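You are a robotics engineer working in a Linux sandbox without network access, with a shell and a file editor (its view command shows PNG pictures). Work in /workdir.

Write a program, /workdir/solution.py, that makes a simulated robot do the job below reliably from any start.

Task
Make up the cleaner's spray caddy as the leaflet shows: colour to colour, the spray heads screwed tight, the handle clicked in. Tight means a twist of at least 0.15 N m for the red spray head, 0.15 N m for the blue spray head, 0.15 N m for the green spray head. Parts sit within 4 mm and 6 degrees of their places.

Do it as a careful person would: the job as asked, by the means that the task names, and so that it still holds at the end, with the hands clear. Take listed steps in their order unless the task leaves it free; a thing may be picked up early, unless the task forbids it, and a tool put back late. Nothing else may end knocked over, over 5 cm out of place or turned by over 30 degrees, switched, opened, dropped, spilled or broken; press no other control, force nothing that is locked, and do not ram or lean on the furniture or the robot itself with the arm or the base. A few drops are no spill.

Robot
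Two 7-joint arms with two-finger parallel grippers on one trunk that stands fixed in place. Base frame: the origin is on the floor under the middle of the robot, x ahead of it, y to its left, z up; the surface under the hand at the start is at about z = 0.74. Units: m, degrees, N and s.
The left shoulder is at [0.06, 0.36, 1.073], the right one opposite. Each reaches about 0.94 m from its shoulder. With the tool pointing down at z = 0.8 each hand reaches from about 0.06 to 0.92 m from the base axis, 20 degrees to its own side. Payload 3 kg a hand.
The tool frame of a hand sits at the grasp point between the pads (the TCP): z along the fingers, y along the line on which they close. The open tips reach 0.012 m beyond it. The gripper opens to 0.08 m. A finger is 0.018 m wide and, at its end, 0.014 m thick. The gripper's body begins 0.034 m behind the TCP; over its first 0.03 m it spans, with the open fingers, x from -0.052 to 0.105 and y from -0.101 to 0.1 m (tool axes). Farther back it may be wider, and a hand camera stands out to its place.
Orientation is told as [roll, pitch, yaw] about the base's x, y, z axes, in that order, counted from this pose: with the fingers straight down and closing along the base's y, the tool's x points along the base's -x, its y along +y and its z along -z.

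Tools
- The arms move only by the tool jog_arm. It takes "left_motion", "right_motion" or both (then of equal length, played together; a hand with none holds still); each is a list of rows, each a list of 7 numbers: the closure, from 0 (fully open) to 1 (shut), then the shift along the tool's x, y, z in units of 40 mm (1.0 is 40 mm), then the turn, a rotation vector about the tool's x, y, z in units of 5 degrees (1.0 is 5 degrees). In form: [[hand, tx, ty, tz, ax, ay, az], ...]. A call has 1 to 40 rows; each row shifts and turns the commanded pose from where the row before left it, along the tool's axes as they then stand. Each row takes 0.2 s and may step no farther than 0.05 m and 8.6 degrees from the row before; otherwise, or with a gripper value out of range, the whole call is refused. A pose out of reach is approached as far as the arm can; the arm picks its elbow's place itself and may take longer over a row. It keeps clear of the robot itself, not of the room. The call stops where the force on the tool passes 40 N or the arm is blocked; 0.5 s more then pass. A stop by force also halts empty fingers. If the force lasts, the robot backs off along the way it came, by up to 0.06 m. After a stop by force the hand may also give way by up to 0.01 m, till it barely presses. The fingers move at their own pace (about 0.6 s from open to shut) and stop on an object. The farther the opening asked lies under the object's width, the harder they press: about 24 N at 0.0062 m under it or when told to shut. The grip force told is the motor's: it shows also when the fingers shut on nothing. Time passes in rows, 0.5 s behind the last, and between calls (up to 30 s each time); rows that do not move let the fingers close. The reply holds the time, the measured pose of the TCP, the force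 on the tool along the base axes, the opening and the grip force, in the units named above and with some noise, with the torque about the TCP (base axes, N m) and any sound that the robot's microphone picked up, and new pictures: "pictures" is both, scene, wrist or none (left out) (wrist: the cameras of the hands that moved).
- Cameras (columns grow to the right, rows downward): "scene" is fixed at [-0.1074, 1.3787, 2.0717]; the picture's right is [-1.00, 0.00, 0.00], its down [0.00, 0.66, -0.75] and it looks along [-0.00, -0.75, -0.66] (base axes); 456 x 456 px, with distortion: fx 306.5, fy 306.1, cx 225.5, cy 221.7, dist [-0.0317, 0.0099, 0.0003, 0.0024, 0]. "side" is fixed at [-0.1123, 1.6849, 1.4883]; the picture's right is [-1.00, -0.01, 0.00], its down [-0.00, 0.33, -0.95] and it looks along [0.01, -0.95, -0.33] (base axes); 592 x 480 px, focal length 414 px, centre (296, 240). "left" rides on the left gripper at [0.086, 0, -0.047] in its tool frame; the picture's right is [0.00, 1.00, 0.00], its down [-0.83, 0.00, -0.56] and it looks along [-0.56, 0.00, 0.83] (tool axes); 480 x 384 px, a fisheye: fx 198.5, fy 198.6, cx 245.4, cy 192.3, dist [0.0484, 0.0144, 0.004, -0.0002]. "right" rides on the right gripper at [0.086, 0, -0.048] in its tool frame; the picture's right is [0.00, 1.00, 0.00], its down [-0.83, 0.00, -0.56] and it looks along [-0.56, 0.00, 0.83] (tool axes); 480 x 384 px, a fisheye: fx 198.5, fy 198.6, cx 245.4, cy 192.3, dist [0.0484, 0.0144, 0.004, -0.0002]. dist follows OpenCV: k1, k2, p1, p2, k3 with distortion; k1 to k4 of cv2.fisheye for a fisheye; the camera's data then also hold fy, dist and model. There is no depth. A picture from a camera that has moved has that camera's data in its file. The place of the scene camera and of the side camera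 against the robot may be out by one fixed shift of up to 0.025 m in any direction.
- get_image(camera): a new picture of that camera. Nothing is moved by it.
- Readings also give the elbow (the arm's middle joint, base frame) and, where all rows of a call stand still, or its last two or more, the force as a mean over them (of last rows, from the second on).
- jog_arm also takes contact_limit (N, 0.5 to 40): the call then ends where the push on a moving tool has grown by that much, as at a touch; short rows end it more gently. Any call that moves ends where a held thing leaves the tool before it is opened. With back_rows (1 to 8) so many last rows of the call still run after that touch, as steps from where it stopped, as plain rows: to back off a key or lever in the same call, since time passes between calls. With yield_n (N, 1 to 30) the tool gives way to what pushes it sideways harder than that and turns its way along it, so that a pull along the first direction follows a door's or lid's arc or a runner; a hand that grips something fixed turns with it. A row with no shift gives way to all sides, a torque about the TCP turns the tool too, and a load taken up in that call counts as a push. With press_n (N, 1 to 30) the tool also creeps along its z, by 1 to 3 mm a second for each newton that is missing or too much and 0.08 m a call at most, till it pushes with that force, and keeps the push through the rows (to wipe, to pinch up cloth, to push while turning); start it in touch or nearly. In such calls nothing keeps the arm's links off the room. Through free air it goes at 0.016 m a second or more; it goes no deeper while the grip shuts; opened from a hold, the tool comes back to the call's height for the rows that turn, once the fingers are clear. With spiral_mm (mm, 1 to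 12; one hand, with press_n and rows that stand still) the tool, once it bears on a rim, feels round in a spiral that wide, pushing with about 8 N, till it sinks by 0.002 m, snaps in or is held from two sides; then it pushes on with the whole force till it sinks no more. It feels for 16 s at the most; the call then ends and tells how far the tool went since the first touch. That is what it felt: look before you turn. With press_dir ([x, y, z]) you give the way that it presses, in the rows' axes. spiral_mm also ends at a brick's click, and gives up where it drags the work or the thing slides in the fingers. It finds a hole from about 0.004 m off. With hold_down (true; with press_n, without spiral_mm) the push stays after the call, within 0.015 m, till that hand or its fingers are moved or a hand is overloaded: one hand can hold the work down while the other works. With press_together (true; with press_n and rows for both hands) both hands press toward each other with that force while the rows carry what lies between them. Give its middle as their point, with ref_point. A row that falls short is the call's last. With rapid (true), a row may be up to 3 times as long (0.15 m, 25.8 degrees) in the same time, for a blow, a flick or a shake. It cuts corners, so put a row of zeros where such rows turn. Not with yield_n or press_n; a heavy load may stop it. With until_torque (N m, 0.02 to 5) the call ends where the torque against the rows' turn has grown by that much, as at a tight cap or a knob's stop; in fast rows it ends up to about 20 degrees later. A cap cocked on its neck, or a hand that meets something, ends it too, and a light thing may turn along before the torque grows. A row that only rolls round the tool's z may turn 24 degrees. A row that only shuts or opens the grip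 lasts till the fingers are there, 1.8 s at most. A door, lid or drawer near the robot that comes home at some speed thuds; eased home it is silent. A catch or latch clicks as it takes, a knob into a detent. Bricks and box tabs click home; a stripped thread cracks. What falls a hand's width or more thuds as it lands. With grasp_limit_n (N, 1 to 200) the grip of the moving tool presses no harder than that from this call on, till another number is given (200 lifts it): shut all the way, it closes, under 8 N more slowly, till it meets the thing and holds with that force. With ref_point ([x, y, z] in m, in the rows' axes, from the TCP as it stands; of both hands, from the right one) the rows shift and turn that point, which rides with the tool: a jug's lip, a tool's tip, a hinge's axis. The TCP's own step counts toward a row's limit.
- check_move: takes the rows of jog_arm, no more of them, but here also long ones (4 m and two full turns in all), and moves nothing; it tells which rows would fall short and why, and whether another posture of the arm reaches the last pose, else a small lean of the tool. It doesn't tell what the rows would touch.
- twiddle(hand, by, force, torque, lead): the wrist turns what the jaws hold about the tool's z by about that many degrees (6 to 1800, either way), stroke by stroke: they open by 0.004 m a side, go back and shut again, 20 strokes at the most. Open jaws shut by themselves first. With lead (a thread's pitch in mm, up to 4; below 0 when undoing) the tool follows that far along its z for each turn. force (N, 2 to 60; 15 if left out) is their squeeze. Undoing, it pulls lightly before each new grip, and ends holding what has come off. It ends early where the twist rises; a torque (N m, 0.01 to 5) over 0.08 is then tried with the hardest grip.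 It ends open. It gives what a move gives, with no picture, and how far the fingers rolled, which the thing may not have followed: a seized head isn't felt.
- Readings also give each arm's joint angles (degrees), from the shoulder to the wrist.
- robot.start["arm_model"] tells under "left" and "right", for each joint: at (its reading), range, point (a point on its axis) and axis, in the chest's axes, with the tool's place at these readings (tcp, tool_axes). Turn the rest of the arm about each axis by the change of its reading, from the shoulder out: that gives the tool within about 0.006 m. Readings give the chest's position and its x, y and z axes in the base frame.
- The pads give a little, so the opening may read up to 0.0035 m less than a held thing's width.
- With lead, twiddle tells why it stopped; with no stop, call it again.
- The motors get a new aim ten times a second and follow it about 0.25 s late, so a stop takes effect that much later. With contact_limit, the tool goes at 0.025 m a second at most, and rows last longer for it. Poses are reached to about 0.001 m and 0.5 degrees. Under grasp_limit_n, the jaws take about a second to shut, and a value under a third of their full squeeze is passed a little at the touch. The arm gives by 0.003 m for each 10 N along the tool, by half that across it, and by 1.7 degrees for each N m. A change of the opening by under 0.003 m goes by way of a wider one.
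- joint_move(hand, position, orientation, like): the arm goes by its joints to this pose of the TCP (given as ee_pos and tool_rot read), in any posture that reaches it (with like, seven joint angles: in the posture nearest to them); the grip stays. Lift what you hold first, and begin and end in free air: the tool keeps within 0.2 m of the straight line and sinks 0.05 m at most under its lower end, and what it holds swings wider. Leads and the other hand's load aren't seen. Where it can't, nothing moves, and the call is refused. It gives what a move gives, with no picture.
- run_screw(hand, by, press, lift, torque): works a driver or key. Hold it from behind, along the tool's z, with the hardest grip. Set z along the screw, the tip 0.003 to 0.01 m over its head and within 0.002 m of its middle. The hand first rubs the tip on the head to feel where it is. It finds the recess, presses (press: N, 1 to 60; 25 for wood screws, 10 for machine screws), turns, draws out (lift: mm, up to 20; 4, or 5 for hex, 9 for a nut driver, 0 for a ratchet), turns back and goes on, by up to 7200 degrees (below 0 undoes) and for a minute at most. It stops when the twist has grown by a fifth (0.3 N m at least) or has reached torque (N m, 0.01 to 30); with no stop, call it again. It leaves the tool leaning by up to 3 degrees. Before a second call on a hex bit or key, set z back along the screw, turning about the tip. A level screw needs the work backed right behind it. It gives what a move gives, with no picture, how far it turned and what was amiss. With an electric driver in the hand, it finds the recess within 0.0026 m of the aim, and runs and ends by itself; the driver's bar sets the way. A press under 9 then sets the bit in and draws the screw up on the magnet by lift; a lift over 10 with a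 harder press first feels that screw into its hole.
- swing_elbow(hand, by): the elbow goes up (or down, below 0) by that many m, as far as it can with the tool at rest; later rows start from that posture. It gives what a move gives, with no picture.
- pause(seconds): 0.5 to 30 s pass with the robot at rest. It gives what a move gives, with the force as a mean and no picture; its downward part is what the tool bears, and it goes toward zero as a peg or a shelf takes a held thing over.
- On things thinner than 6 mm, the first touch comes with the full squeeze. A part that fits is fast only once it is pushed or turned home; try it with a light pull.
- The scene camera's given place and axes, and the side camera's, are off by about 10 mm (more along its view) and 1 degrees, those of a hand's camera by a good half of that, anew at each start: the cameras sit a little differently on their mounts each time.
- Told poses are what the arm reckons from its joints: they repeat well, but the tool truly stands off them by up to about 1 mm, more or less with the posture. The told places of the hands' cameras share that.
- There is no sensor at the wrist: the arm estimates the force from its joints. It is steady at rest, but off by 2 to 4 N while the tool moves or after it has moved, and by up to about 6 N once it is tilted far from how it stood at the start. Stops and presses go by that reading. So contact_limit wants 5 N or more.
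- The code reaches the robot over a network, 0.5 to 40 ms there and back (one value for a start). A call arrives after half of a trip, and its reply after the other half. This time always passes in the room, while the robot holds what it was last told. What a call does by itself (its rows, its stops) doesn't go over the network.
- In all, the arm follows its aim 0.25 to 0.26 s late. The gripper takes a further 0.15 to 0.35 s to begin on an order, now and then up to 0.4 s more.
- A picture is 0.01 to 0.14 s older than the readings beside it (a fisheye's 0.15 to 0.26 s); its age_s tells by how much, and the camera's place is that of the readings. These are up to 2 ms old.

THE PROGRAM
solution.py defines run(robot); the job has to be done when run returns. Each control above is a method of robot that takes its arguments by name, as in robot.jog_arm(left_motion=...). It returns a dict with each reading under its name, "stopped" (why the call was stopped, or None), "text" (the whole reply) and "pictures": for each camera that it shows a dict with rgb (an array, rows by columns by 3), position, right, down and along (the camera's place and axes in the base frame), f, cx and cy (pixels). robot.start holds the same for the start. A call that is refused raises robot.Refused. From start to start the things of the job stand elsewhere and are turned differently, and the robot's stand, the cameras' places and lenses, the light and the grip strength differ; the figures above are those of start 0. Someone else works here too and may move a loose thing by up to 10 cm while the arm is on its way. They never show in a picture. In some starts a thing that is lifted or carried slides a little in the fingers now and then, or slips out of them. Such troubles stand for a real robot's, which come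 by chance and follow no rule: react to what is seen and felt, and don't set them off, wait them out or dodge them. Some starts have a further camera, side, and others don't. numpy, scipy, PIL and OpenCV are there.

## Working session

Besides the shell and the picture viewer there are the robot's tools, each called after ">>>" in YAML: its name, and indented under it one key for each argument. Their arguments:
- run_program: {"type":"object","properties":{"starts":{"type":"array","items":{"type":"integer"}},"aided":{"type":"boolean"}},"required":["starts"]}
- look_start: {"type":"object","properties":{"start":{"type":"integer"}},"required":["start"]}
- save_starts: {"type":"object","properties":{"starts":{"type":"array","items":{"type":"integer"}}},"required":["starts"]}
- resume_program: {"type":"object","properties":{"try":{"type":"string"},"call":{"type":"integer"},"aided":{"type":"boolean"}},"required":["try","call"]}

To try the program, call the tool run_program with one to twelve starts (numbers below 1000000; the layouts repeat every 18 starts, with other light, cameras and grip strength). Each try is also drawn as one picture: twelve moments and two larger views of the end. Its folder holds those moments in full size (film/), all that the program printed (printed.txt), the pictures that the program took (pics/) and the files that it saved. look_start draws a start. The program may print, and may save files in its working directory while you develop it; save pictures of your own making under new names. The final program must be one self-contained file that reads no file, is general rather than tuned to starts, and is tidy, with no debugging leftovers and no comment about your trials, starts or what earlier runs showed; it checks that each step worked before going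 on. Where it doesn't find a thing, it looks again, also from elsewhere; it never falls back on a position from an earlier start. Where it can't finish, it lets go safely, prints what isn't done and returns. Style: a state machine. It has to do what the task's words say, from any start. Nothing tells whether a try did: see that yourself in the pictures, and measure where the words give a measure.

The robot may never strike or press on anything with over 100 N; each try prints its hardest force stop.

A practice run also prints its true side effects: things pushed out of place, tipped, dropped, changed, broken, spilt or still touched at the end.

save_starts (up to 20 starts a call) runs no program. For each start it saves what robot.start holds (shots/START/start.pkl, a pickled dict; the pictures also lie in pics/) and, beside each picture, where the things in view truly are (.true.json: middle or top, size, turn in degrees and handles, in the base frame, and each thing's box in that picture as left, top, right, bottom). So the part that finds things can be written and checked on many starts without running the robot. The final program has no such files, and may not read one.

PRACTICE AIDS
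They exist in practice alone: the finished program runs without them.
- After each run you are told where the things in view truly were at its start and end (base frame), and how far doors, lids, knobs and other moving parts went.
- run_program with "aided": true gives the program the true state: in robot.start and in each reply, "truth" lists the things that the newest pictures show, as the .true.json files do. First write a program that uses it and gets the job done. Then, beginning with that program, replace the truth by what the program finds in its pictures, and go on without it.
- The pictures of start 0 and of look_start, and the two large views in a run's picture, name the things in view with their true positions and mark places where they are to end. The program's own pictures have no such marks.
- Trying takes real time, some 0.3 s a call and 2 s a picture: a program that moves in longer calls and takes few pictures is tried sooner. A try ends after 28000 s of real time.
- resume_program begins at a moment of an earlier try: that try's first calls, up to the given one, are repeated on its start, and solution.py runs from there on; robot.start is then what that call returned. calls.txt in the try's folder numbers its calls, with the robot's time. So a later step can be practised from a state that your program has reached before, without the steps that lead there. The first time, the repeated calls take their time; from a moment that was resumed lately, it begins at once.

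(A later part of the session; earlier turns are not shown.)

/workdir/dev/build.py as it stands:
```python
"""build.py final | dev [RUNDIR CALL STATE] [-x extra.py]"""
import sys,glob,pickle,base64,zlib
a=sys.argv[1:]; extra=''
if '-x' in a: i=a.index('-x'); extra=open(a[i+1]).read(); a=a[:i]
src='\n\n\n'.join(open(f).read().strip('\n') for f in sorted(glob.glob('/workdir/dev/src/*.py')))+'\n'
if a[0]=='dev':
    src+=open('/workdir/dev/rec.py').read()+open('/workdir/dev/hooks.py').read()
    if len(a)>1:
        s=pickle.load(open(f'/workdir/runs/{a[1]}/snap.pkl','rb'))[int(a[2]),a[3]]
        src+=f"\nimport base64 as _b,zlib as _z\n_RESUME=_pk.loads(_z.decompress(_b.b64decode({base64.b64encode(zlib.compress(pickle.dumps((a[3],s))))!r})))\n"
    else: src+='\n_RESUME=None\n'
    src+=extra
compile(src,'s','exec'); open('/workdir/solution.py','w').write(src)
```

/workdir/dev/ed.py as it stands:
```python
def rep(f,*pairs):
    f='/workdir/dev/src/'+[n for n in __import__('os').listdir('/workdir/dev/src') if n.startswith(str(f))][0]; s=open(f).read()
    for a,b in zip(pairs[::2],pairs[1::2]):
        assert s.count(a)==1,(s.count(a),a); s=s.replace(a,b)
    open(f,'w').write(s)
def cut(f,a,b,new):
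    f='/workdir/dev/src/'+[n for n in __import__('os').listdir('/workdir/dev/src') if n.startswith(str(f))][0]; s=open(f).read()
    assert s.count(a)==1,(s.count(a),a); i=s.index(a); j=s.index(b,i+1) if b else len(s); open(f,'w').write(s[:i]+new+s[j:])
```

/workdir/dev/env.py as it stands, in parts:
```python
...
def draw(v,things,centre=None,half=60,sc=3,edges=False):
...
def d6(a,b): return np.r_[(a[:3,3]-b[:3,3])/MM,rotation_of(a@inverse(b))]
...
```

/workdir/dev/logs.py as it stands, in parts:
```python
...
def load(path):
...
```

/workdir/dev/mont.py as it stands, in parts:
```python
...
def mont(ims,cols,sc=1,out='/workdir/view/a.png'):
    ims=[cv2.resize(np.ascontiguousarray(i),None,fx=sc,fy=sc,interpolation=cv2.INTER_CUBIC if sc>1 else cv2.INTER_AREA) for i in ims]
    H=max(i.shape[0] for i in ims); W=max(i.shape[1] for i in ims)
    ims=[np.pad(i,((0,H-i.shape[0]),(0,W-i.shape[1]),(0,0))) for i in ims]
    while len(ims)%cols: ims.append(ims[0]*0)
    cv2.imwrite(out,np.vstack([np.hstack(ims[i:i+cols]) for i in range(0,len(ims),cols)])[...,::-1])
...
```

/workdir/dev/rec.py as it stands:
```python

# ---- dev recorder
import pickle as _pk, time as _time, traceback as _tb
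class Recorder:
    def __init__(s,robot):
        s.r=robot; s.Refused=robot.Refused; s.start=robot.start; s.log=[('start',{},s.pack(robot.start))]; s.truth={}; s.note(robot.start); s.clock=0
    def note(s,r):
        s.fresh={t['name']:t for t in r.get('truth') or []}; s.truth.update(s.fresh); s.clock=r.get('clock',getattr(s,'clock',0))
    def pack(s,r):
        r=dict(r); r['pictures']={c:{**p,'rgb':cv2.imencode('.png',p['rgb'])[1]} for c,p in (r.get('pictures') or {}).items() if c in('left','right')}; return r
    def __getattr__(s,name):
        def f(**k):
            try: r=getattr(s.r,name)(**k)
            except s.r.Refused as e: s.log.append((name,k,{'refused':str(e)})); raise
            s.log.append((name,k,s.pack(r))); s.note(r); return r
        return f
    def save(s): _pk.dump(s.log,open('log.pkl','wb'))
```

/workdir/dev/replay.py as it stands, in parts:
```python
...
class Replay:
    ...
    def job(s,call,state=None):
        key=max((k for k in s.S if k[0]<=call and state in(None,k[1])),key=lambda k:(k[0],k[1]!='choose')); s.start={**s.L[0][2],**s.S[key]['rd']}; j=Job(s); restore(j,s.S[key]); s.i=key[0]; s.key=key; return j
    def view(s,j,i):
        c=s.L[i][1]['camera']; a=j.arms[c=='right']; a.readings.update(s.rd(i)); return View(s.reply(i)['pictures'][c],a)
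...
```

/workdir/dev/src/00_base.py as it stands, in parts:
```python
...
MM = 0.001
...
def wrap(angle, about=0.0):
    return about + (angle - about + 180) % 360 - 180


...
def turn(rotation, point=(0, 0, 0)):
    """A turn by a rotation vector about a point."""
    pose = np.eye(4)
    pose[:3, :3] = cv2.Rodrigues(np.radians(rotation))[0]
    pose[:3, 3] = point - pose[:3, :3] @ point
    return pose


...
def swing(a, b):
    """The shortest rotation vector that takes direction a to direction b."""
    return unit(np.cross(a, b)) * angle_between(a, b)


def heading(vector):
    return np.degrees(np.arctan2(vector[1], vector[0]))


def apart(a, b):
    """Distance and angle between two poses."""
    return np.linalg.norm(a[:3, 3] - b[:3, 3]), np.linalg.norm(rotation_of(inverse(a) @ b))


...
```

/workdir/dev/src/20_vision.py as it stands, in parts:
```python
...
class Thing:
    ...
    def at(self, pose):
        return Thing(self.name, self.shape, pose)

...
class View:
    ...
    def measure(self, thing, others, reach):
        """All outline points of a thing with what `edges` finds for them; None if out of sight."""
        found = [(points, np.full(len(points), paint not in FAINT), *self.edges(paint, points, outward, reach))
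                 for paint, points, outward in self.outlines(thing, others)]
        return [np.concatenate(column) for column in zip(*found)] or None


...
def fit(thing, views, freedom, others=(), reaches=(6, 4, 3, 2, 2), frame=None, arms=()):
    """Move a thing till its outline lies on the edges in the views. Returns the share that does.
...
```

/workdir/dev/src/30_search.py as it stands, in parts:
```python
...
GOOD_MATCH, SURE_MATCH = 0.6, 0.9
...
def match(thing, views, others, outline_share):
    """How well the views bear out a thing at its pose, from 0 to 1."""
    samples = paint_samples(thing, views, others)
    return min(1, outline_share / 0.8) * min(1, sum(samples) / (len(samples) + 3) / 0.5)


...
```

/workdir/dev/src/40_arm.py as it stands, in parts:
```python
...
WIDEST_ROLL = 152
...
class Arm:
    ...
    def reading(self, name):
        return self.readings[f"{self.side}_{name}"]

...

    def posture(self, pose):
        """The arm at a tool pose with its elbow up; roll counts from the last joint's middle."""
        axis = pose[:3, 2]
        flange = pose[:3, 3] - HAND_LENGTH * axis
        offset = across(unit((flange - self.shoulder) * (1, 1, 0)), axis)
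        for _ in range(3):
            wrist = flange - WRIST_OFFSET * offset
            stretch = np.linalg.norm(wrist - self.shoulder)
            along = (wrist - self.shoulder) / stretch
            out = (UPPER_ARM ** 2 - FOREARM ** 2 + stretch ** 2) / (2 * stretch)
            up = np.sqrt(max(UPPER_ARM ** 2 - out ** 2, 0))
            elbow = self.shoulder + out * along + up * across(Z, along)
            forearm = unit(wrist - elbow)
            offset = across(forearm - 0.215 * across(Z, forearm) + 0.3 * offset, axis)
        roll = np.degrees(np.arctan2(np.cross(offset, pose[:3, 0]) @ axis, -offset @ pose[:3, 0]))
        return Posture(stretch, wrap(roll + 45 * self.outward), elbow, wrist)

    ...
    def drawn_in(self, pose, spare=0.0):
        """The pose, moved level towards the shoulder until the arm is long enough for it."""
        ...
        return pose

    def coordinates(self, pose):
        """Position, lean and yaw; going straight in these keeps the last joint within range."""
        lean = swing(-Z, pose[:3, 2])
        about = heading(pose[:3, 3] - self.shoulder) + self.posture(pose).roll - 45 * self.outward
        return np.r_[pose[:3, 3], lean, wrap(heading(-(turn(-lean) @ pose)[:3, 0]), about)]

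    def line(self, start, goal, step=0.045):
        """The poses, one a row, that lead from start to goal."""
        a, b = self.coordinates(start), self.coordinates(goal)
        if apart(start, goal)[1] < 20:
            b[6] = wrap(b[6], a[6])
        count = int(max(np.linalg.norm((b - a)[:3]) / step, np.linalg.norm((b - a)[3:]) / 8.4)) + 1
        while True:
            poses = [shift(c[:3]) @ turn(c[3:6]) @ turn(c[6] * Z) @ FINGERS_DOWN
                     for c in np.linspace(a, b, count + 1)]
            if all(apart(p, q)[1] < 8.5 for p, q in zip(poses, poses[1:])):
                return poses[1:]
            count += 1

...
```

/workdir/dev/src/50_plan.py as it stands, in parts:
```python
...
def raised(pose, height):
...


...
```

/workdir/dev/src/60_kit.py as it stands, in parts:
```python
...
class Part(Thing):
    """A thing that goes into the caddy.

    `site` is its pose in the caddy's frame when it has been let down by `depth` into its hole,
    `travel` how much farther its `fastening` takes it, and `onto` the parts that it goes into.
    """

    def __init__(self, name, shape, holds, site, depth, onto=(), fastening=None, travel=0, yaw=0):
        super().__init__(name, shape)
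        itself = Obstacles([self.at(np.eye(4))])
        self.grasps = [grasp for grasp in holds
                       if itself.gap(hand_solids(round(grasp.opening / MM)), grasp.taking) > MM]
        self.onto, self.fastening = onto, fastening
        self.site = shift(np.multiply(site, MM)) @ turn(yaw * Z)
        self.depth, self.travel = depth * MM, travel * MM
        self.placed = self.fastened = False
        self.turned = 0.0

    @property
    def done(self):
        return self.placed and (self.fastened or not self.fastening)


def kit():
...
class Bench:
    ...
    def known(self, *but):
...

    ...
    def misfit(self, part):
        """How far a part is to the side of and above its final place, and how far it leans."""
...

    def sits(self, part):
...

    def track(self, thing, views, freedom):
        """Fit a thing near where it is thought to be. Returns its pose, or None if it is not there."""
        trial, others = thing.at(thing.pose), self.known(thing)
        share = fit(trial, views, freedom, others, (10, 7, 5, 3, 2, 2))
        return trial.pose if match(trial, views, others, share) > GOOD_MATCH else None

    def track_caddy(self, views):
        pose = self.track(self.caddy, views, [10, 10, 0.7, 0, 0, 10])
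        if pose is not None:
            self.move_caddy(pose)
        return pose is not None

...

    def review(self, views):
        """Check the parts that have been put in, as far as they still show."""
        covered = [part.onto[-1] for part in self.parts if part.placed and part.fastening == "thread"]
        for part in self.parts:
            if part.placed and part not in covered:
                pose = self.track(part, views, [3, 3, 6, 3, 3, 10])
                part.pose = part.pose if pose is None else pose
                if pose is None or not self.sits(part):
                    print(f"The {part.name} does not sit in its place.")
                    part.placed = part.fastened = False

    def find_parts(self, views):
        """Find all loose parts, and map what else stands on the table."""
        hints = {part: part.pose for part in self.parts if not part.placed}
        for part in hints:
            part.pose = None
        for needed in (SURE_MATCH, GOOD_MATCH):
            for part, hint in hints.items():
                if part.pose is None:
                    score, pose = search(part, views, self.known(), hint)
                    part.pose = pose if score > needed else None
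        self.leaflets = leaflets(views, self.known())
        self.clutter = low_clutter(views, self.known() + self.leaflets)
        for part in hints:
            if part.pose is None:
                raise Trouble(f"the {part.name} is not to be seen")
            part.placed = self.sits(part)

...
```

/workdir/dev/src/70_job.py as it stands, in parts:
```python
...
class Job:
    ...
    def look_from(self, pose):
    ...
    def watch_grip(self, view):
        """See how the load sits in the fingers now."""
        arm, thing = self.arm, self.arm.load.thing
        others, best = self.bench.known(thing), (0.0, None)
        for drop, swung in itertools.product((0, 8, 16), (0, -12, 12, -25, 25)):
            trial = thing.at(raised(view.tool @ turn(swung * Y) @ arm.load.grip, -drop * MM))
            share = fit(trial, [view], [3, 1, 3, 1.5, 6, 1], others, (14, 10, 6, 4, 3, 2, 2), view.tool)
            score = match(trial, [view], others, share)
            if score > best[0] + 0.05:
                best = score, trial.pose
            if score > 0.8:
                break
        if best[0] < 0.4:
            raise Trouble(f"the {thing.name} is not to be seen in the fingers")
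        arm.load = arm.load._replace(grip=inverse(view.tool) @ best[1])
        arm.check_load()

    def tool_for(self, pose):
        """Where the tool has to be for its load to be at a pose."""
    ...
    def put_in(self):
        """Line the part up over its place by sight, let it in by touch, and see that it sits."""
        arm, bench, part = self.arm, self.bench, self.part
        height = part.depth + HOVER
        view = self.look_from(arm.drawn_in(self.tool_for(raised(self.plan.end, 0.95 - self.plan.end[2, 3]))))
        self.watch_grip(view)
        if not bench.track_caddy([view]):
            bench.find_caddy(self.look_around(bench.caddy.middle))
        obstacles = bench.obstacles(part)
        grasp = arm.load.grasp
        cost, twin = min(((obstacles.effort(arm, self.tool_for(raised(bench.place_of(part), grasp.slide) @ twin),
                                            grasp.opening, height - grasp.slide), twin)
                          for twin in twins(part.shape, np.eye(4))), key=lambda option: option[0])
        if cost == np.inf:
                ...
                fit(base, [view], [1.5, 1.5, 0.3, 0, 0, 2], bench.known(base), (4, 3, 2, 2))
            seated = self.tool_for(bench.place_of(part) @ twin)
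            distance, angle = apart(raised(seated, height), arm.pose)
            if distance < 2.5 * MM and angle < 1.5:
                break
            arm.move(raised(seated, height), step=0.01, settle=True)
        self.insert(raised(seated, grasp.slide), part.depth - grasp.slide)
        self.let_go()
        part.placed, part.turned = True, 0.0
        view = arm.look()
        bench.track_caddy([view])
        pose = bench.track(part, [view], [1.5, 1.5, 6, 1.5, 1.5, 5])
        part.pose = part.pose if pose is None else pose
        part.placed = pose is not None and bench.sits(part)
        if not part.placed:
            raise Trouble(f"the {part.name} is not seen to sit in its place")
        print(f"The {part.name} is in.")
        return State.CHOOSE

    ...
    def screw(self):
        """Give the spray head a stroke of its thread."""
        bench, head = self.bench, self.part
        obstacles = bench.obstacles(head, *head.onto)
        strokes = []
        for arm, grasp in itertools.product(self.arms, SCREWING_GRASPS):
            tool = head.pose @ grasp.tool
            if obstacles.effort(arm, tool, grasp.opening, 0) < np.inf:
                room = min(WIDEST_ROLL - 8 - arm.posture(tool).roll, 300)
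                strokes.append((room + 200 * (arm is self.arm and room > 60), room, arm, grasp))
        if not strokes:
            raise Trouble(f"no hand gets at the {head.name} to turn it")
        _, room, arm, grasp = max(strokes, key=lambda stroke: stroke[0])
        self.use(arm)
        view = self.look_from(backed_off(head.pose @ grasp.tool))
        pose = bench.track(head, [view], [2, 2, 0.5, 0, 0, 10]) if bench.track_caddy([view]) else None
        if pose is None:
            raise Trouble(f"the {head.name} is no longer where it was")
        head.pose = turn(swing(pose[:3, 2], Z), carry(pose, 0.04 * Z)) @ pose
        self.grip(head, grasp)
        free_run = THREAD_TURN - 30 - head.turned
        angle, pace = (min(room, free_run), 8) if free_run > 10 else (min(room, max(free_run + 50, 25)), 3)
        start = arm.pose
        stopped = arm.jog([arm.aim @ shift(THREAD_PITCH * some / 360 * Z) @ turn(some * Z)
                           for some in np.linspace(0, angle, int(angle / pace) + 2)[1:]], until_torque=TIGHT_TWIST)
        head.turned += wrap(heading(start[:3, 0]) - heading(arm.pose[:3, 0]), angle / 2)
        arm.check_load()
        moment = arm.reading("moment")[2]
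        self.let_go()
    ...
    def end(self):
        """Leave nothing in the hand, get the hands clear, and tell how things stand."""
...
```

View /workdir/view/a.png

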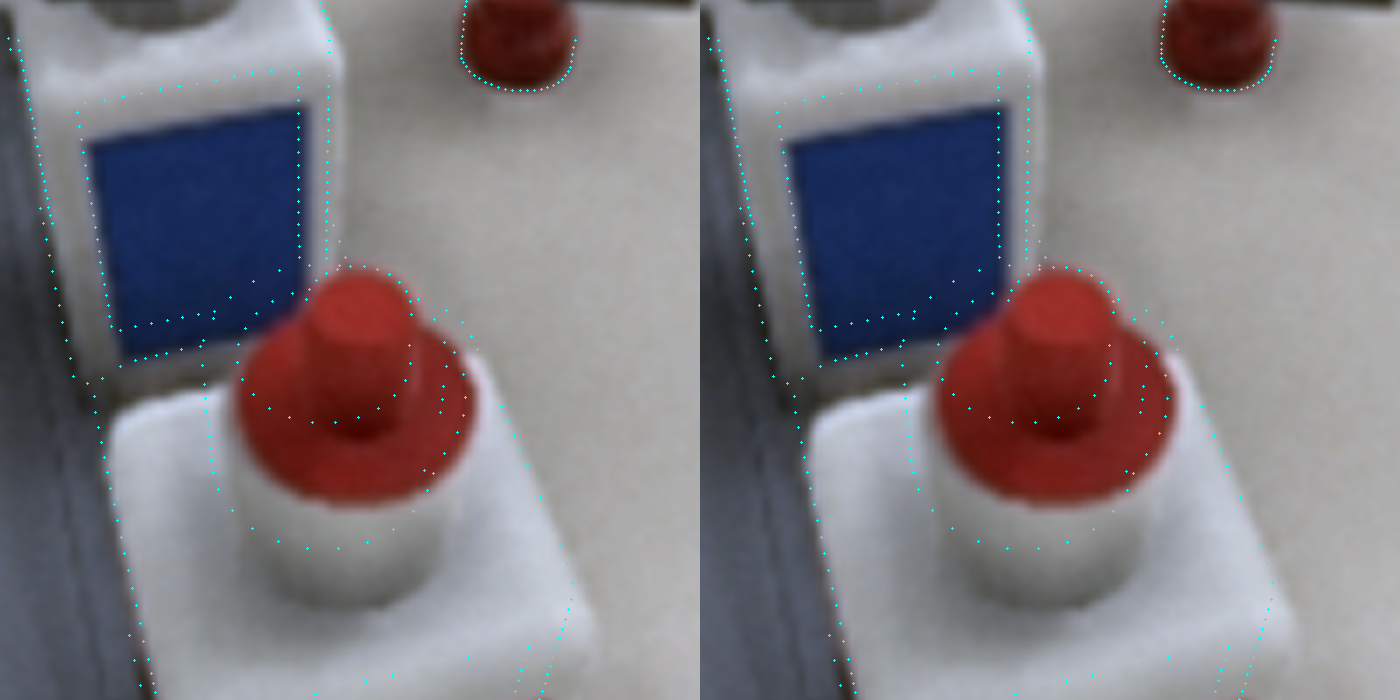

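```bash
cd /workdir/dev; cat > d1.py <<'EOF'
from replay import *
R=Replay('013_start10'); j=R.job(105); b=j.bench; ims=[]
for i in (107,113,119):
    v=R.view(j,i); o=b.known(b.caddy)
    for rc in ((3,2,2),(10,7,5,3,2,2)):
        t=b.caddy.at(b.caddy.pose); sh=fit(t,[v],[10,10,.7,0,0,10],o,rc); print(i,sh,len(v.measure(t,o,2)[0]),d6(t.pose,b.caddy.pose))
    ims.append(draw(v,b.known(),sc=1.8))
mont(ims,2)
EOF
python3 d1.py
```

```text
107 0.7793103448275862 280 [ 0.51 -1.36 -0.08 -0.   -0.   -0.04]
107 0.7793103448275862 280 [ 0.5  -1.36 -0.08 -0.   -0.   -0.03]
113 0.6655737704918033 294 [ 0.36 -1.43 -0.53  0.   -0.   -0.07]
113 0.6611842105263158 294 [ 0.37 -1.43 -0.53  0.   -0.   -0.07]
119 0.6964285714285714 270 [ 0.17 -1.65 -0.36  0.   -0.   -0.05]
119 0.5057034220532319 251 [-8.12 -1.07 -0.08  0.    0.   -0.07]
```

View /workdir/view/a.png

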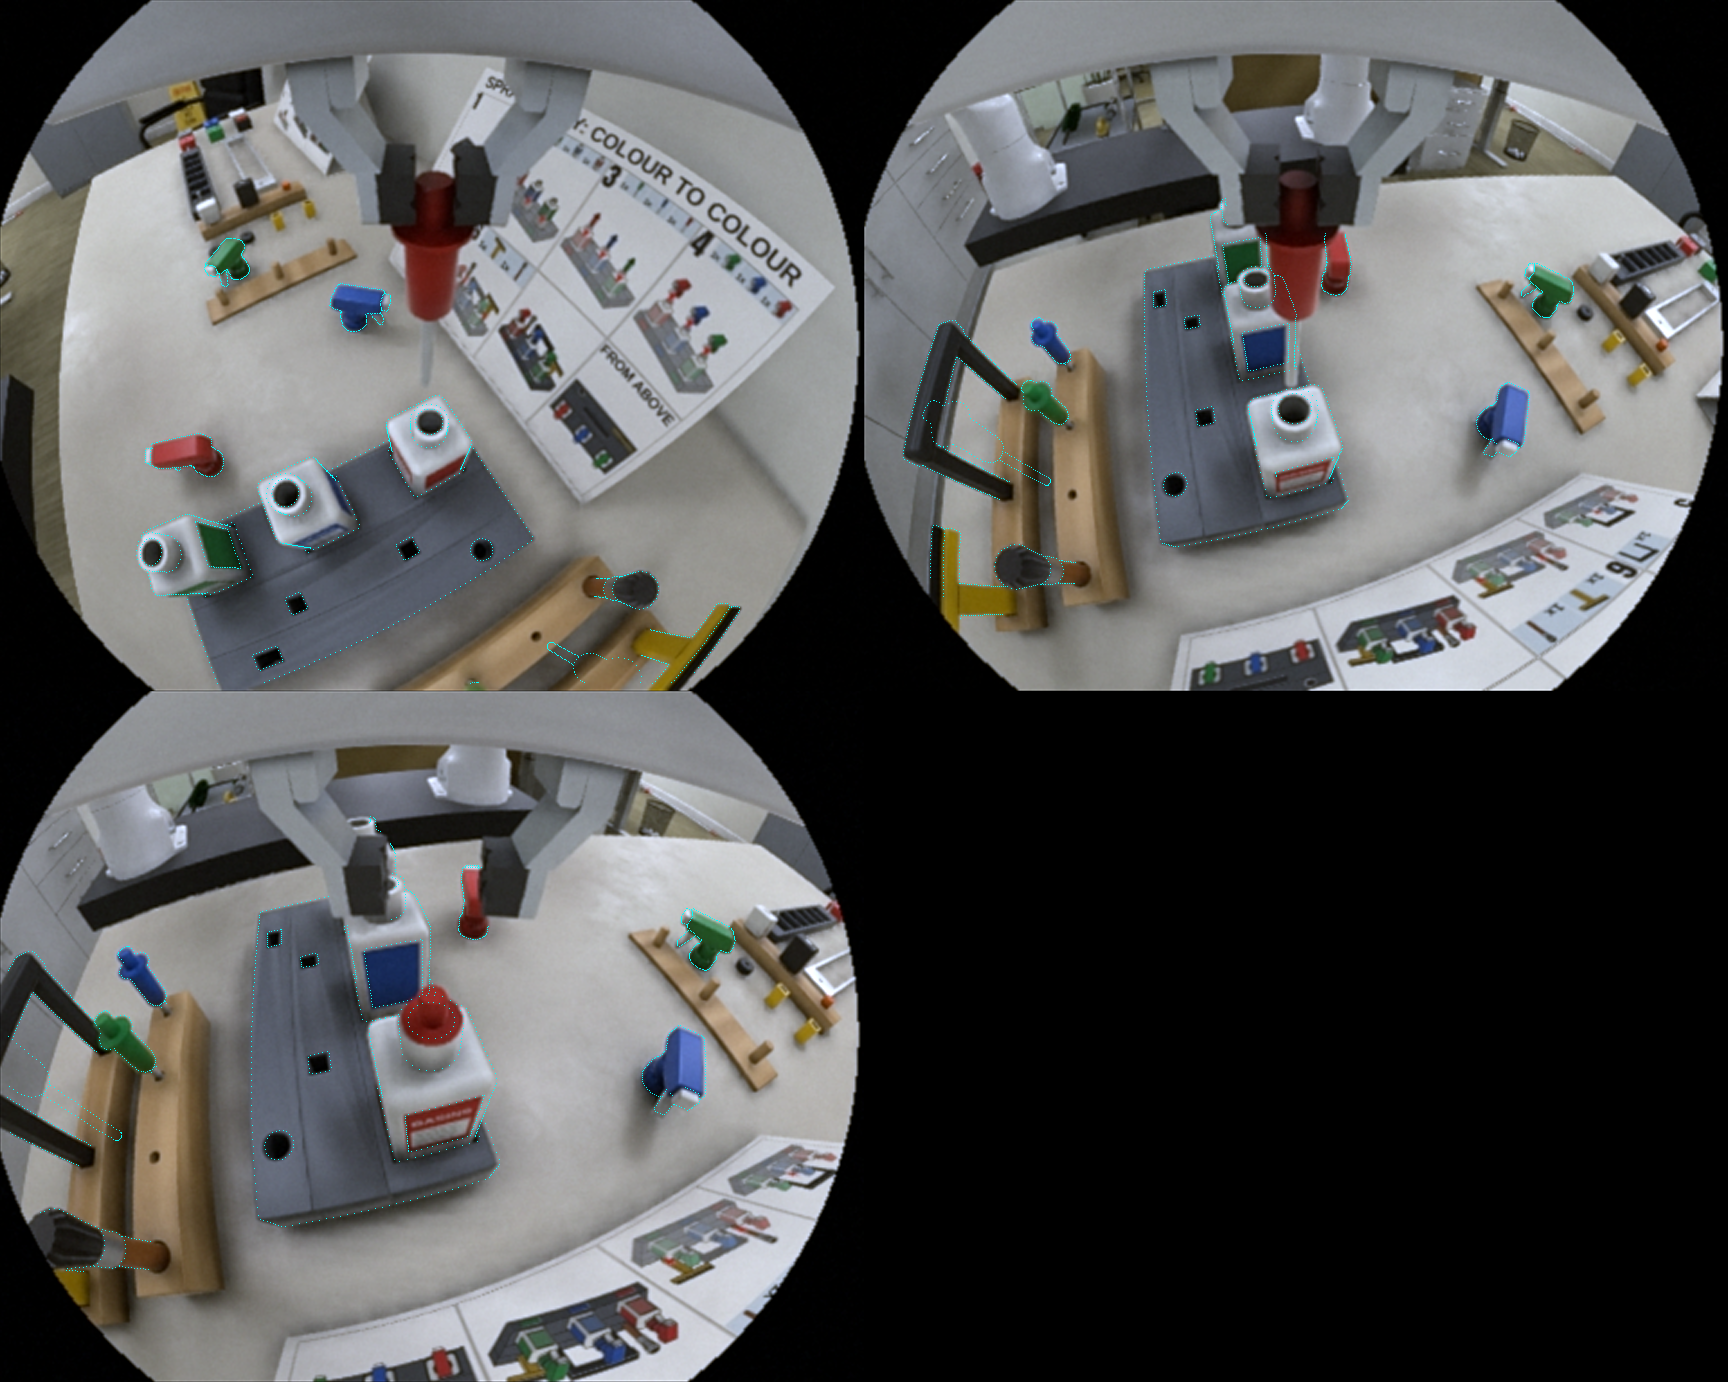

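```bash
cd /workdir/dev; python3 - <<'EOF'
from ed import *
cut(60,'    def track(self','    def track_caddy','''    def track(self, thing, views, freedom):
        """Fit a thing near where it is thought to be. Returns its pose, or None if it is not there."""
        others, best, needed = self.known(thing), None, 0.0
        for reaches in ((4, 3, 2, 2), (10, 7, 5, 3, 2, 2)):
            trial = thing.at(thing.pose)
            share = fit(trial, views, freedom, others, reaches)
            if share > needed and match(trial, views, others, share) > GOOD_MATCH:
                best, needed = trial.pose, share + 0.05
        return best

''')
cut(60,'    def review(self','    def find_parts','''    def confirm(self, part, views):
        """See whether a part sits in its place, and note that."""
        pose = self.track(part, views, [1.5, 1.5, 6, 1, 1, 5])
        if pose is not None:
            part.pose = pose
        part.placed = pose is not None and self.sits(part)
        part.fastened &= part.placed
        return part.placed

    def review(self, views):
        """Check the parts that are thought to be in, as far as they still show."""
        covered = [part.onto[-1] for part in self.parts if part.placed and part.fastening == "thread"]
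        for part in self.known(self.caddy, *covered):
            if part.placed or self.misfit(part)[0] < 0.01:
                self.confirm(part, views)

''')
cut(40,'    def coordinates(','        count = int(max(','''    def coordinates(self, pose):
        """Position, lean and yaw; going straight in these keeps the last joint within range."""
        roll = self.posture(pose).roll
        distance, angle = apart(pose, self.aim)
        if distance < 0.3 and angle < 20:
            roll = wrap(roll, self.roll)
        lean = swing(-Z, pose[:3, 2])
        about = heading(pose[:3, 3] - self.shoulder) + roll - 45 * self.outward
        return np.r_[pose[:3, 3], lean, wrap(heading(-(turn(-lean) @ pose)[:3, 0]), about)]

    def line(self, start, goal, step=0.045):
        """The poses, one a row, that lead from start to goal."""
        a, b = self.coordinates(start), self.coordinates(goal)
''')
rep(40,'''    def posture(self, pose):''','''    @property
    def roll(self):
        return self.reading("joint angles")[6] + 45 * self.outward

    def posture(self, pose):''')
rep(70,'min(WIDEST_ROLL - 8 - arm.posture(tool).roll, 300)','WIDEST_ROLL + arm.posture(tool).roll',
'''        free_run = THREAD''','''        room = min(room, WIDEST_ROLL + arm.roll)
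        free_run = THREAD''',
'''        part.placed, part.turned = True, 0.0
''','''        part.turned = 0.0
''',
'''        pose = bench.track(part, [view], [1.5, 1.5, 6, 1.5, 1.5, 5])
        part.pose = part.pose if pose is None else pose
        part.placed = pose is not None and bench.sits(part)
        if not part.placed:
''','''        if not bench.confirm(part, [view]):
''',
'''        view = self.look_from(arm.drawn_in(self.tool_for(raised(self.plan.end, 0.95 - self.plan.end[2, 3]))))
''','''        clear = max([height] + [(other.pose - self.plan.end)[2, 3] + other.shape.height + 0.012
                                for other in bench.parts if other.placed])
        view = self.look_from(arm.drawn_in(self.tool_for(raised(self.plan.end, clear))))
''')
cut(70,'        for drop, swung in','            score = match(','''        slips = [(drop, swung, [3, 1, 3, 1.5, 6, 1], (14, 10, 6, 4, 3, 2, 2))
                 for drop, swung in itertools.product((0, 8, 16), (0, -12, 12, -25, 25))]
        for drop, swung, freedom, reaches in [(0, 0, [0.6, 0.3, 0.6, 0.2, 0.3, 0.2], (5, 3, 2, 2))] + slips:
            trial = thing.at(raised(view.tool @ turn(swung * Y) @ arm.load.grip, -drop * MM))
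            share = fit(trial, [view], freedom, others, reaches, view.tool)
''')
EOF
python3 build.py dev
```

```text
(no output)
```

>>> run_program:
  starts: [13,10]
  aided: true

```text
start 13: the program ran to its end; ended at 108 s after 70 calls; force stops 0; side effects: none; picture: runs/014_start13/film.png
truly, at the start (base frame, m): spray caddy middle [0.613, -0.14, 0.761], turned -93.0 degrees; red label bottle middle [0.762, -0.189, 0.806], turned 135.0 degrees; red refill middle [0.673, -0.375, 0.803], turned -90.0 degrees; blue label bottle middle [0.442, -0.022, 0.806], turned 147.0 degrees; blue refill middle [0.543, -0.375, 0.803], turned -90.0 degrees; green label bottle middle [0.476, -0.127, 0.806], turned -147.0 degrees; green refill middle [0.608, -0.375, 0.803], turned -90.0 degrees; keyboard brush middle [0.738, -0.375, 0.81], turned -90.0 degrees; small yellow squeegee middle [0.75, -0.46, 0.801], turned 0.0 degrees; red spray head middle [0.432, 0.211, 0.769], turned 63.0 degrees; blue spray head middle [0.797, 0.203, 0.769], turned 69.0 degrees; green spray head middle [0.41, 0.09, 0.769], turned -24.0 degrees; black carrying handle middle [0.595, -0.46, 0.817], turned 0.0 degrees
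truly, at the end (base frame, m): spray caddy middle [0.613, -0.14, 0.761], turned -93.0 degrees; red label bottle middle [0.762, -0.189, 0.806], turned 135.0 degrees; red refill middle [0.673, -0.375, 0.803], turned -90.0 degrees; blue label bottle middle [0.442, -0.022, 0.806], turned 147.0 degrees; blue refill middle [0.543, -0.375, 0.803], turned -90.0 degrees; green label bottle middle [0.476, -0.127, 0.806], turned -147.0 degrees; green refill middle [0.608, -0.375, 0.803], turned -90.0 degrees; keyboard brush middle [0.738, -0.375, 0.81], turned -90.0 degrees; small yellow squeegee middle [0.75, -0.46, 0.801], turned 0.0 degrees; red spray head middle [0.432, 0.211, 0.769], turned 63.0 degrees; blue spray head middle [0.797, 0.203, 0.769], turned 69.0 degrees; green spray head middle [0.41, 0.09, 0.769], turned -24.0 degrees; black carrying handle middle [0.595, -0.46, 0.817], turned 0.0 degrees; leaflet middle [0.928, -0.218, 0.873], turned -91.0 degrees; white charger middle [0.59, 0.37, 0.775], turned 0.0 degrees; socket trough middle [0.58, 0.62, 0.766], turned -90.0 degrees
PICK: the right arm did not get there: a pose was out of reach
SURVEY: the right arm did not get there: a pose was out of reach
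SURVEY: the right arm did not get there: a pose was out of reach
SURVEY: the right arm did not get there: a pose was out of reach
SURVEY: the right arm did not get there: a pose was out of reach
SURVEY: the right arm did not get there: a pose was out of reach
SURVEY: the right arm did not get there: a pose was out of reach
SURVEY: the right arm did not get there: a pose was out of reach
END: the right arm did not get there: a pose was out of reach
Not done: red bottle, blue bottle, green bottle, red refill, blue refill, green refill, red spray head, blue spray head, green spray head, handle, squeegee, brush.

start 10: the program ran to its end; ended at 102 s after 58 calls; force stops 0; side effects: none; picture: runs/014_start10/film.png
truly, at the start (base frame, m): spray caddy middle [0.625, -0.024, 0.761], turned 177.0 degrees; red label bottle middle [0.686, 0.119, 0.806], turned 46.0 degrees; red refill middle [0.723, -0.175, 0.803], turned -90.0 degrees; blue label bottle middle [0.85, 0.437, 0.806], turned 4.0 degrees; blue refill middle [0.593, -0.175, 0.803], turned -90.0 degrees; green label bottle middle [0.519, 0.26, 0.806], turned -131.0 degrees; green refill middle [0.658, -0.175, 0.803], turned -90.0 degrees; keyboard brush middle [0.788, -0.175, 0.81], turned -90.0 degrees; small yellow squeegee middle [0.8, -0.26, 0.801], turned 0.0 degrees; red spray head middle [0.514, 0.143, 0.769], turned -106.0 degrees; blue spray head middle [0.776, 0.215, 0.769], turned 45.0 degrees; green spray head middle [0.641, 0.411, 0.769], turned -49.0 degrees; black carrying handle middle [0.645, -0.26, 0.817], turned 0.0 degrees
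truly, at the end (base frame, m): spray caddy middle [0.625, -0.024, 0.761], turned 177.0 degrees; red label bottle middle [0.686, 0.119, 0.806], turned 46.0 degrees; red refill middle [0.723, -0.175, 0.803], turned -90.0 degrees; blue label bottle middle [0.85, 0.437, 0.806], turned 4.0 degrees; blue refill middle [0.593, -0.175, 0.803], turned -90.0 degrees; green label bottle middle [0.519, 0.26, 0.806], turned -131.0 degrees; green refill middle [0.658, -0.175, 0.803], turned -90.0 degrees; keyboard brush middle [0.788, -0.175, 0.81], turned -90.0 degrees; small yellow squeegee middle [0.8, -0.26, 0.801], turned 0.0 degrees; red spray head middle [0.514, 0.143, 0.769], turned -106.0 degrees; blue spray head middle [0.776, 0.215, 0.769], turned 45.0 degrees; green spray head middle [0.641, 0.411, 0.769], turned -49.0 degrees; black carrying handle middle [0.645, -0.26, 0.817], turned 0.0 degrees; white charger middle [0.64, 0.57, 0.775], turned 0.0 degrees; thumb nut middle [0.625, 0.49, 0.748], turned 90.0 degrees
PICK: the right arm did not get there: a pose was out of reach
SURVEY: the right arm did not get there: a pose was out of reach
SURVEY: the right arm did not get there: a pose was out of reach
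SURVEY: the right arm did not get there: a pose was out of reach
SURVEY: the right arm did not get there: a pose was out of reach
SURVEY: the right arm did not get there: a pose was out of reach
SURVEY: the right arm did not get there: a pose was out of reach
SURVEY: the right arm did not get there: a pose was out of reach
END: the right arm did not get there: a pose was out of reach
Not done: red bottle, blue bottle, green bottle, red refill, blue refill, green refill, red spray head, blue spray head, green spray head, handle, squeegee, brush.
```

```bash
cd /workdir/dev; cat > d2.py <<'EOF'
from replay import *
for run in sys.argv[1:]:
  R=Replay(run); j=R.job(0); last={}
  for i,(n,k,r) in enumerate(R.L):
    for a in j.arms:
        if a.side+'_motion' in k and n=='jog_arm' and 'clock' in r:
            a.readings.update(r); p=a.posture(a.pose); q=a.reading('joint angles')
            if abs(q[6]-last.get(a.side,999))>50: print(i,a.side[0],'model',round(p.roll),'j7',q[6],'j3',q[2],'elbow err',(p.elbow-a.reading('elbow')).round(2)); last[a.side]=q[6]
print({s:R.start['arm_model'][s]['range'] for s in('left','right')})
EOF
python3 d2.py 013_start13 | tail -32
```

```text
1 r model -17 j7 -20.8 j3 -11.8 elbow err [0.02 0.04 0.  ]
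2 l model 52 j7 8.1 j3 -8.6 elbow err [-0.   -0.01 -0.  ]
14 l model 107 j7 61.5 j3 -1.4 elbow err [0. 0. 0.]
16 l model 2 j7 -36.4 j3 18.0 elbow err [-0.02 -0.03  0.  ]
20 l model -116 j7 -150.5 j3 31.5 elbow err [-0.03 -0.04  0.01]
22 l model 17 j7 -31.4 j3 5.7 elbow err [-0.01  0.02  0.  ]
33 r model -77 j7 31.7 j3 17.2 elbow err [-0.  0. -0.]
37 r model 4 j7 -48.9 j3 13.4 elbow err [-0.  0.  0.]
41 r model 116 j7 -152.6 j3 28.7 elbow err [-0.02  0.04  0.  ]
45 r model -14 j7 -30.1 j3 3.3 elbow err [-0.    0.01  0.  ]
52 r model 99 j7 -138.9 j3 32.2 elbow err [-0.02  0.03  0.  ]
54 r model -80 j7 38.0 j3 8.1 elbow err [-0.01  0.01  0.  ]
71 r model 19 j7 -64.0 j3 1.9 elbow err [-0.  0.  0.]
120 r model -129 j7 83.0 j3 -18.5 elbow err [ 0.   -0.01 -0.  ]
128 r model 123 j7 -168.2 j3 3.3 elbow err [-0.  0.  0.]
140 r model -121 j7 68.4 j3 -29.1 elbow err [-0.   -0.04  0.  ]
148 r model -1 j7 -43.7 j3 -22.9 elbow err [-0.  0.  0.]
166 l model -88 j7 -114.0 j3 56.8 elbow err [-0.07 -0.09  0.03]
184 l model 157 j7 -209.1 j3 88.7 elbow err [-0.14 -0.18  0.19]
{'left': [[-164.0, 164.0], [-99.0, 99.0], [-164.0, 164.0], [6.0, 174.0], [-164.0, 164.0], [-33.0, 179.0], [-209.0, 119.0]], 'right': [[-164.0, 164.0], [-99.0, 99.0], [-164.0, 164.0], [6.0, 174.0], [-164.0, 164.0], [-33.0, 179.0], [-209.0, 119.0]]}
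```

```bash
cd /workdir/dev; python3 - <<'EOF'
from ed import *
rep(40,'self.reading("joint angles")[6] + 45 * self.outward','(self.reading("joint angles")[6] + 45) * self.outward')
EOF
python3 build.py dev
```

```text
(no output)
```

>>> run_program:
  starts: [13]
  aided: true

```text
start 13: the program ran to its end; ended at 1776 s after 850 calls; force stops 0; side effects: none; picture: runs/015_start13/film.png
truly, at the start (base frame, m): spray caddy middle [0.613, -0.14, 0.761], turned -93.0 degrees; red label bottle middle [0.762, -0.189, 0.806], turned 135.0 degrees; red refill middle [0.673, -0.375, 0.803], turned -90.0 degrees; blue label bottle middle [0.442, -0.022, 0.806], turned 147.0 degrees; blue refill middle [0.543, -0.375, 0.803], turned -90.0 degrees; green label bottle middle [0.476, -0.127, 0.806], turned -147.0 degrees; green refill middle [0.608, -0.375, 0.803], turned -90.0 degrees; keyboard brush middle [0.738, -0.375, 0.81], turned -90.0 degrees; small yellow squeegee middle [0.75, -0.46, 0.801], turned 0.0 degrees; red spray head middle [0.432, 0.211, 0.769], turned 63.0 degrees; blue spray head middle [0.797, 0.203, 0.769], turned 69.0 degrees; green spray head middle [0.41, 0.09, 0.769], turned -24.0 degrees; black carrying handle middle [0.595, -0.46, 0.817], turned 0.0 degrees
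truly, at the end (base frame, m): spray caddy middle [0.613, -0.139, 0.761], turned -93.0 degrees; red label bottle middle [0.578, -0.027, 0.812], turned 176.0 degrees; red refill middle [0.579, -0.028, 0.837], turned -43.0 degrees; blue label bottle middle [0.572, -0.137, 0.812], turned -93.0 degrees; blue refill middle [0.573, -0.138, 0.837], turned -26.0 degrees; green label bottle middle [0.567, -0.247, 0.812], turned 176.0 degrees; green refill middle [0.566, -0.248, 0.837], turned -59.0 degrees; keyboard brush middle [0.676, -0.033, 0.811], turned -112.0 degrees; small yellow squeegee middle [0.665, -0.242, 0.802], turned 87.0 degrees; red spray head middle [0.564, -0.027, 0.894], turned -90.0 degrees; blue spray head middle [0.559, -0.137, 0.894], turned -92.0 degrees; green spray head middle [0.553, -0.246, 0.894], turned -93.0 degrees; black carrying handle middle [0.636, -0.141, 0.824], turned 87.0 degrees; white charger middle [0.59, 0.37, 0.775], turned 0.0 degrees; socket trough middle [0.58, 0.62, 0.766], turned -90.0 degrees
dth: 0.0
right_grip_force: 27.9
right_joint angles: [-123.2, -28.7, 141.6, 111.8, 24.0, 47.4, -172.0]
right_elbow: [0.2171, -0.214, 1.3189]
right joints allow a turn about the tool's z of: [310.0, -40.0]
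chest position: [0.0001, -0.0, 1.073]
chest axes: [[1.0, 0.0, 0.0001], [0.0, 1.0, 0.0001], [-0.0001, -0.0001, 1.0]]
stopped in row 23 (right hand): the force on the tool changed by as much as was asked; the commanded pose now lies on the row's line, as far along as the tool got
INSPECT: the caddy is not as the leaflet shows
clock: 1623.1
left_ee_pos: [0.3603, 0.5198, 1.1005]
left_tool_rot: [0.1, 0.0, 0.0]
left_ft_force: [-1.6, 0.7, 0.3]
left_moment: [0.08, -0.36, 0.01]
left_gripper_width: 0.0795
left_grip_force: 0.1
left_joint angles: [-93.2, -65.6, 48.8, 146.7, 43.2, 89.0, -68.8]
left_elbow: [0.1371, 0.099, 1.253]
right_ee_pos: [0.6358, -0.1409, 0.9083]
right_tool_rot: [0.0, 0.1, 177.2]
right_ft_force: [-0.9, -2.3, 3.3]
right_moment: [0.26, -0.07, 0.18]
right_gripper_width: 0.0
right_grip_force: 27.1
right_joint angles: [-122.2, -29.4, 140.4, 111.5, 25.0, 47.8, -172.6]
right_elbow: [0.2169, -0.2099, 1.3171]
right joints allow a turn about the tool's z of: [310.0, -40.0]
chest position: [0.0001, 0.0001, 1.073]
chest axes: [[1.0, 0.0, 0.0001], [0.0, 1.0, 0.0], [-0.0001, 0.0, 1.0]]
stopped in row 24 (right hand): the force on the tool changed by as much as was asked; the commanded pose now lies on the row's line, as far along as the tool got
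INSPECT: the caddy is not as the leaflet shows
clock: 1750.4
left_ee_pos: [0.3595, 0.5199, 1.1006]
left_tool_rot: [0.0, 0.1, -0.1]
left_ft_force: [-0.8, 0.1, -1.0]
left_moment: [0.05, 0.02, -0.1]
left_gripper_width: 0.0795
left_grip_force: 0.0
left_joint angles: [-99.1, -71.6, 50.6, 145.8, 47.3, 94.4, -73.4]
left_elbow: [0.1681, 0.0899, 1.2231]
right_ee_pos: [0.6345, -0.1404, 0.9083]
right_tool_rot: [0.1, 0.0, -2.6]
right_ft_force: [-1.3, -1.4, 2.9]
right_moment: [0.25, -0.26, 0.14]
right_gripper_width: 0.0
right_grip_force: 28.0
right_joint angles: [-24.8, 33.9, 49.7, 111.0, -33.4, 50.6, 44.8]
right_elbow: [0.2871, -0.3951, 1.305]
right joints allow a turn about the tool's z of: [90.0, -270.0]
chest position: [0.0002, 0.0001, 1.073]
chest axes: [[1.0, 0.0, 0.0], [0.0, 1.0, 0.0], [0.0, 0.0, 1.0]]
stopped in row 22 (right hand): the force on the tool changed by as much as was asked; the commanded pose now lies on the row's line, as far along as the tool got
INSPECT: the caddy is not as the leaflet shows
Not done: handle.
```

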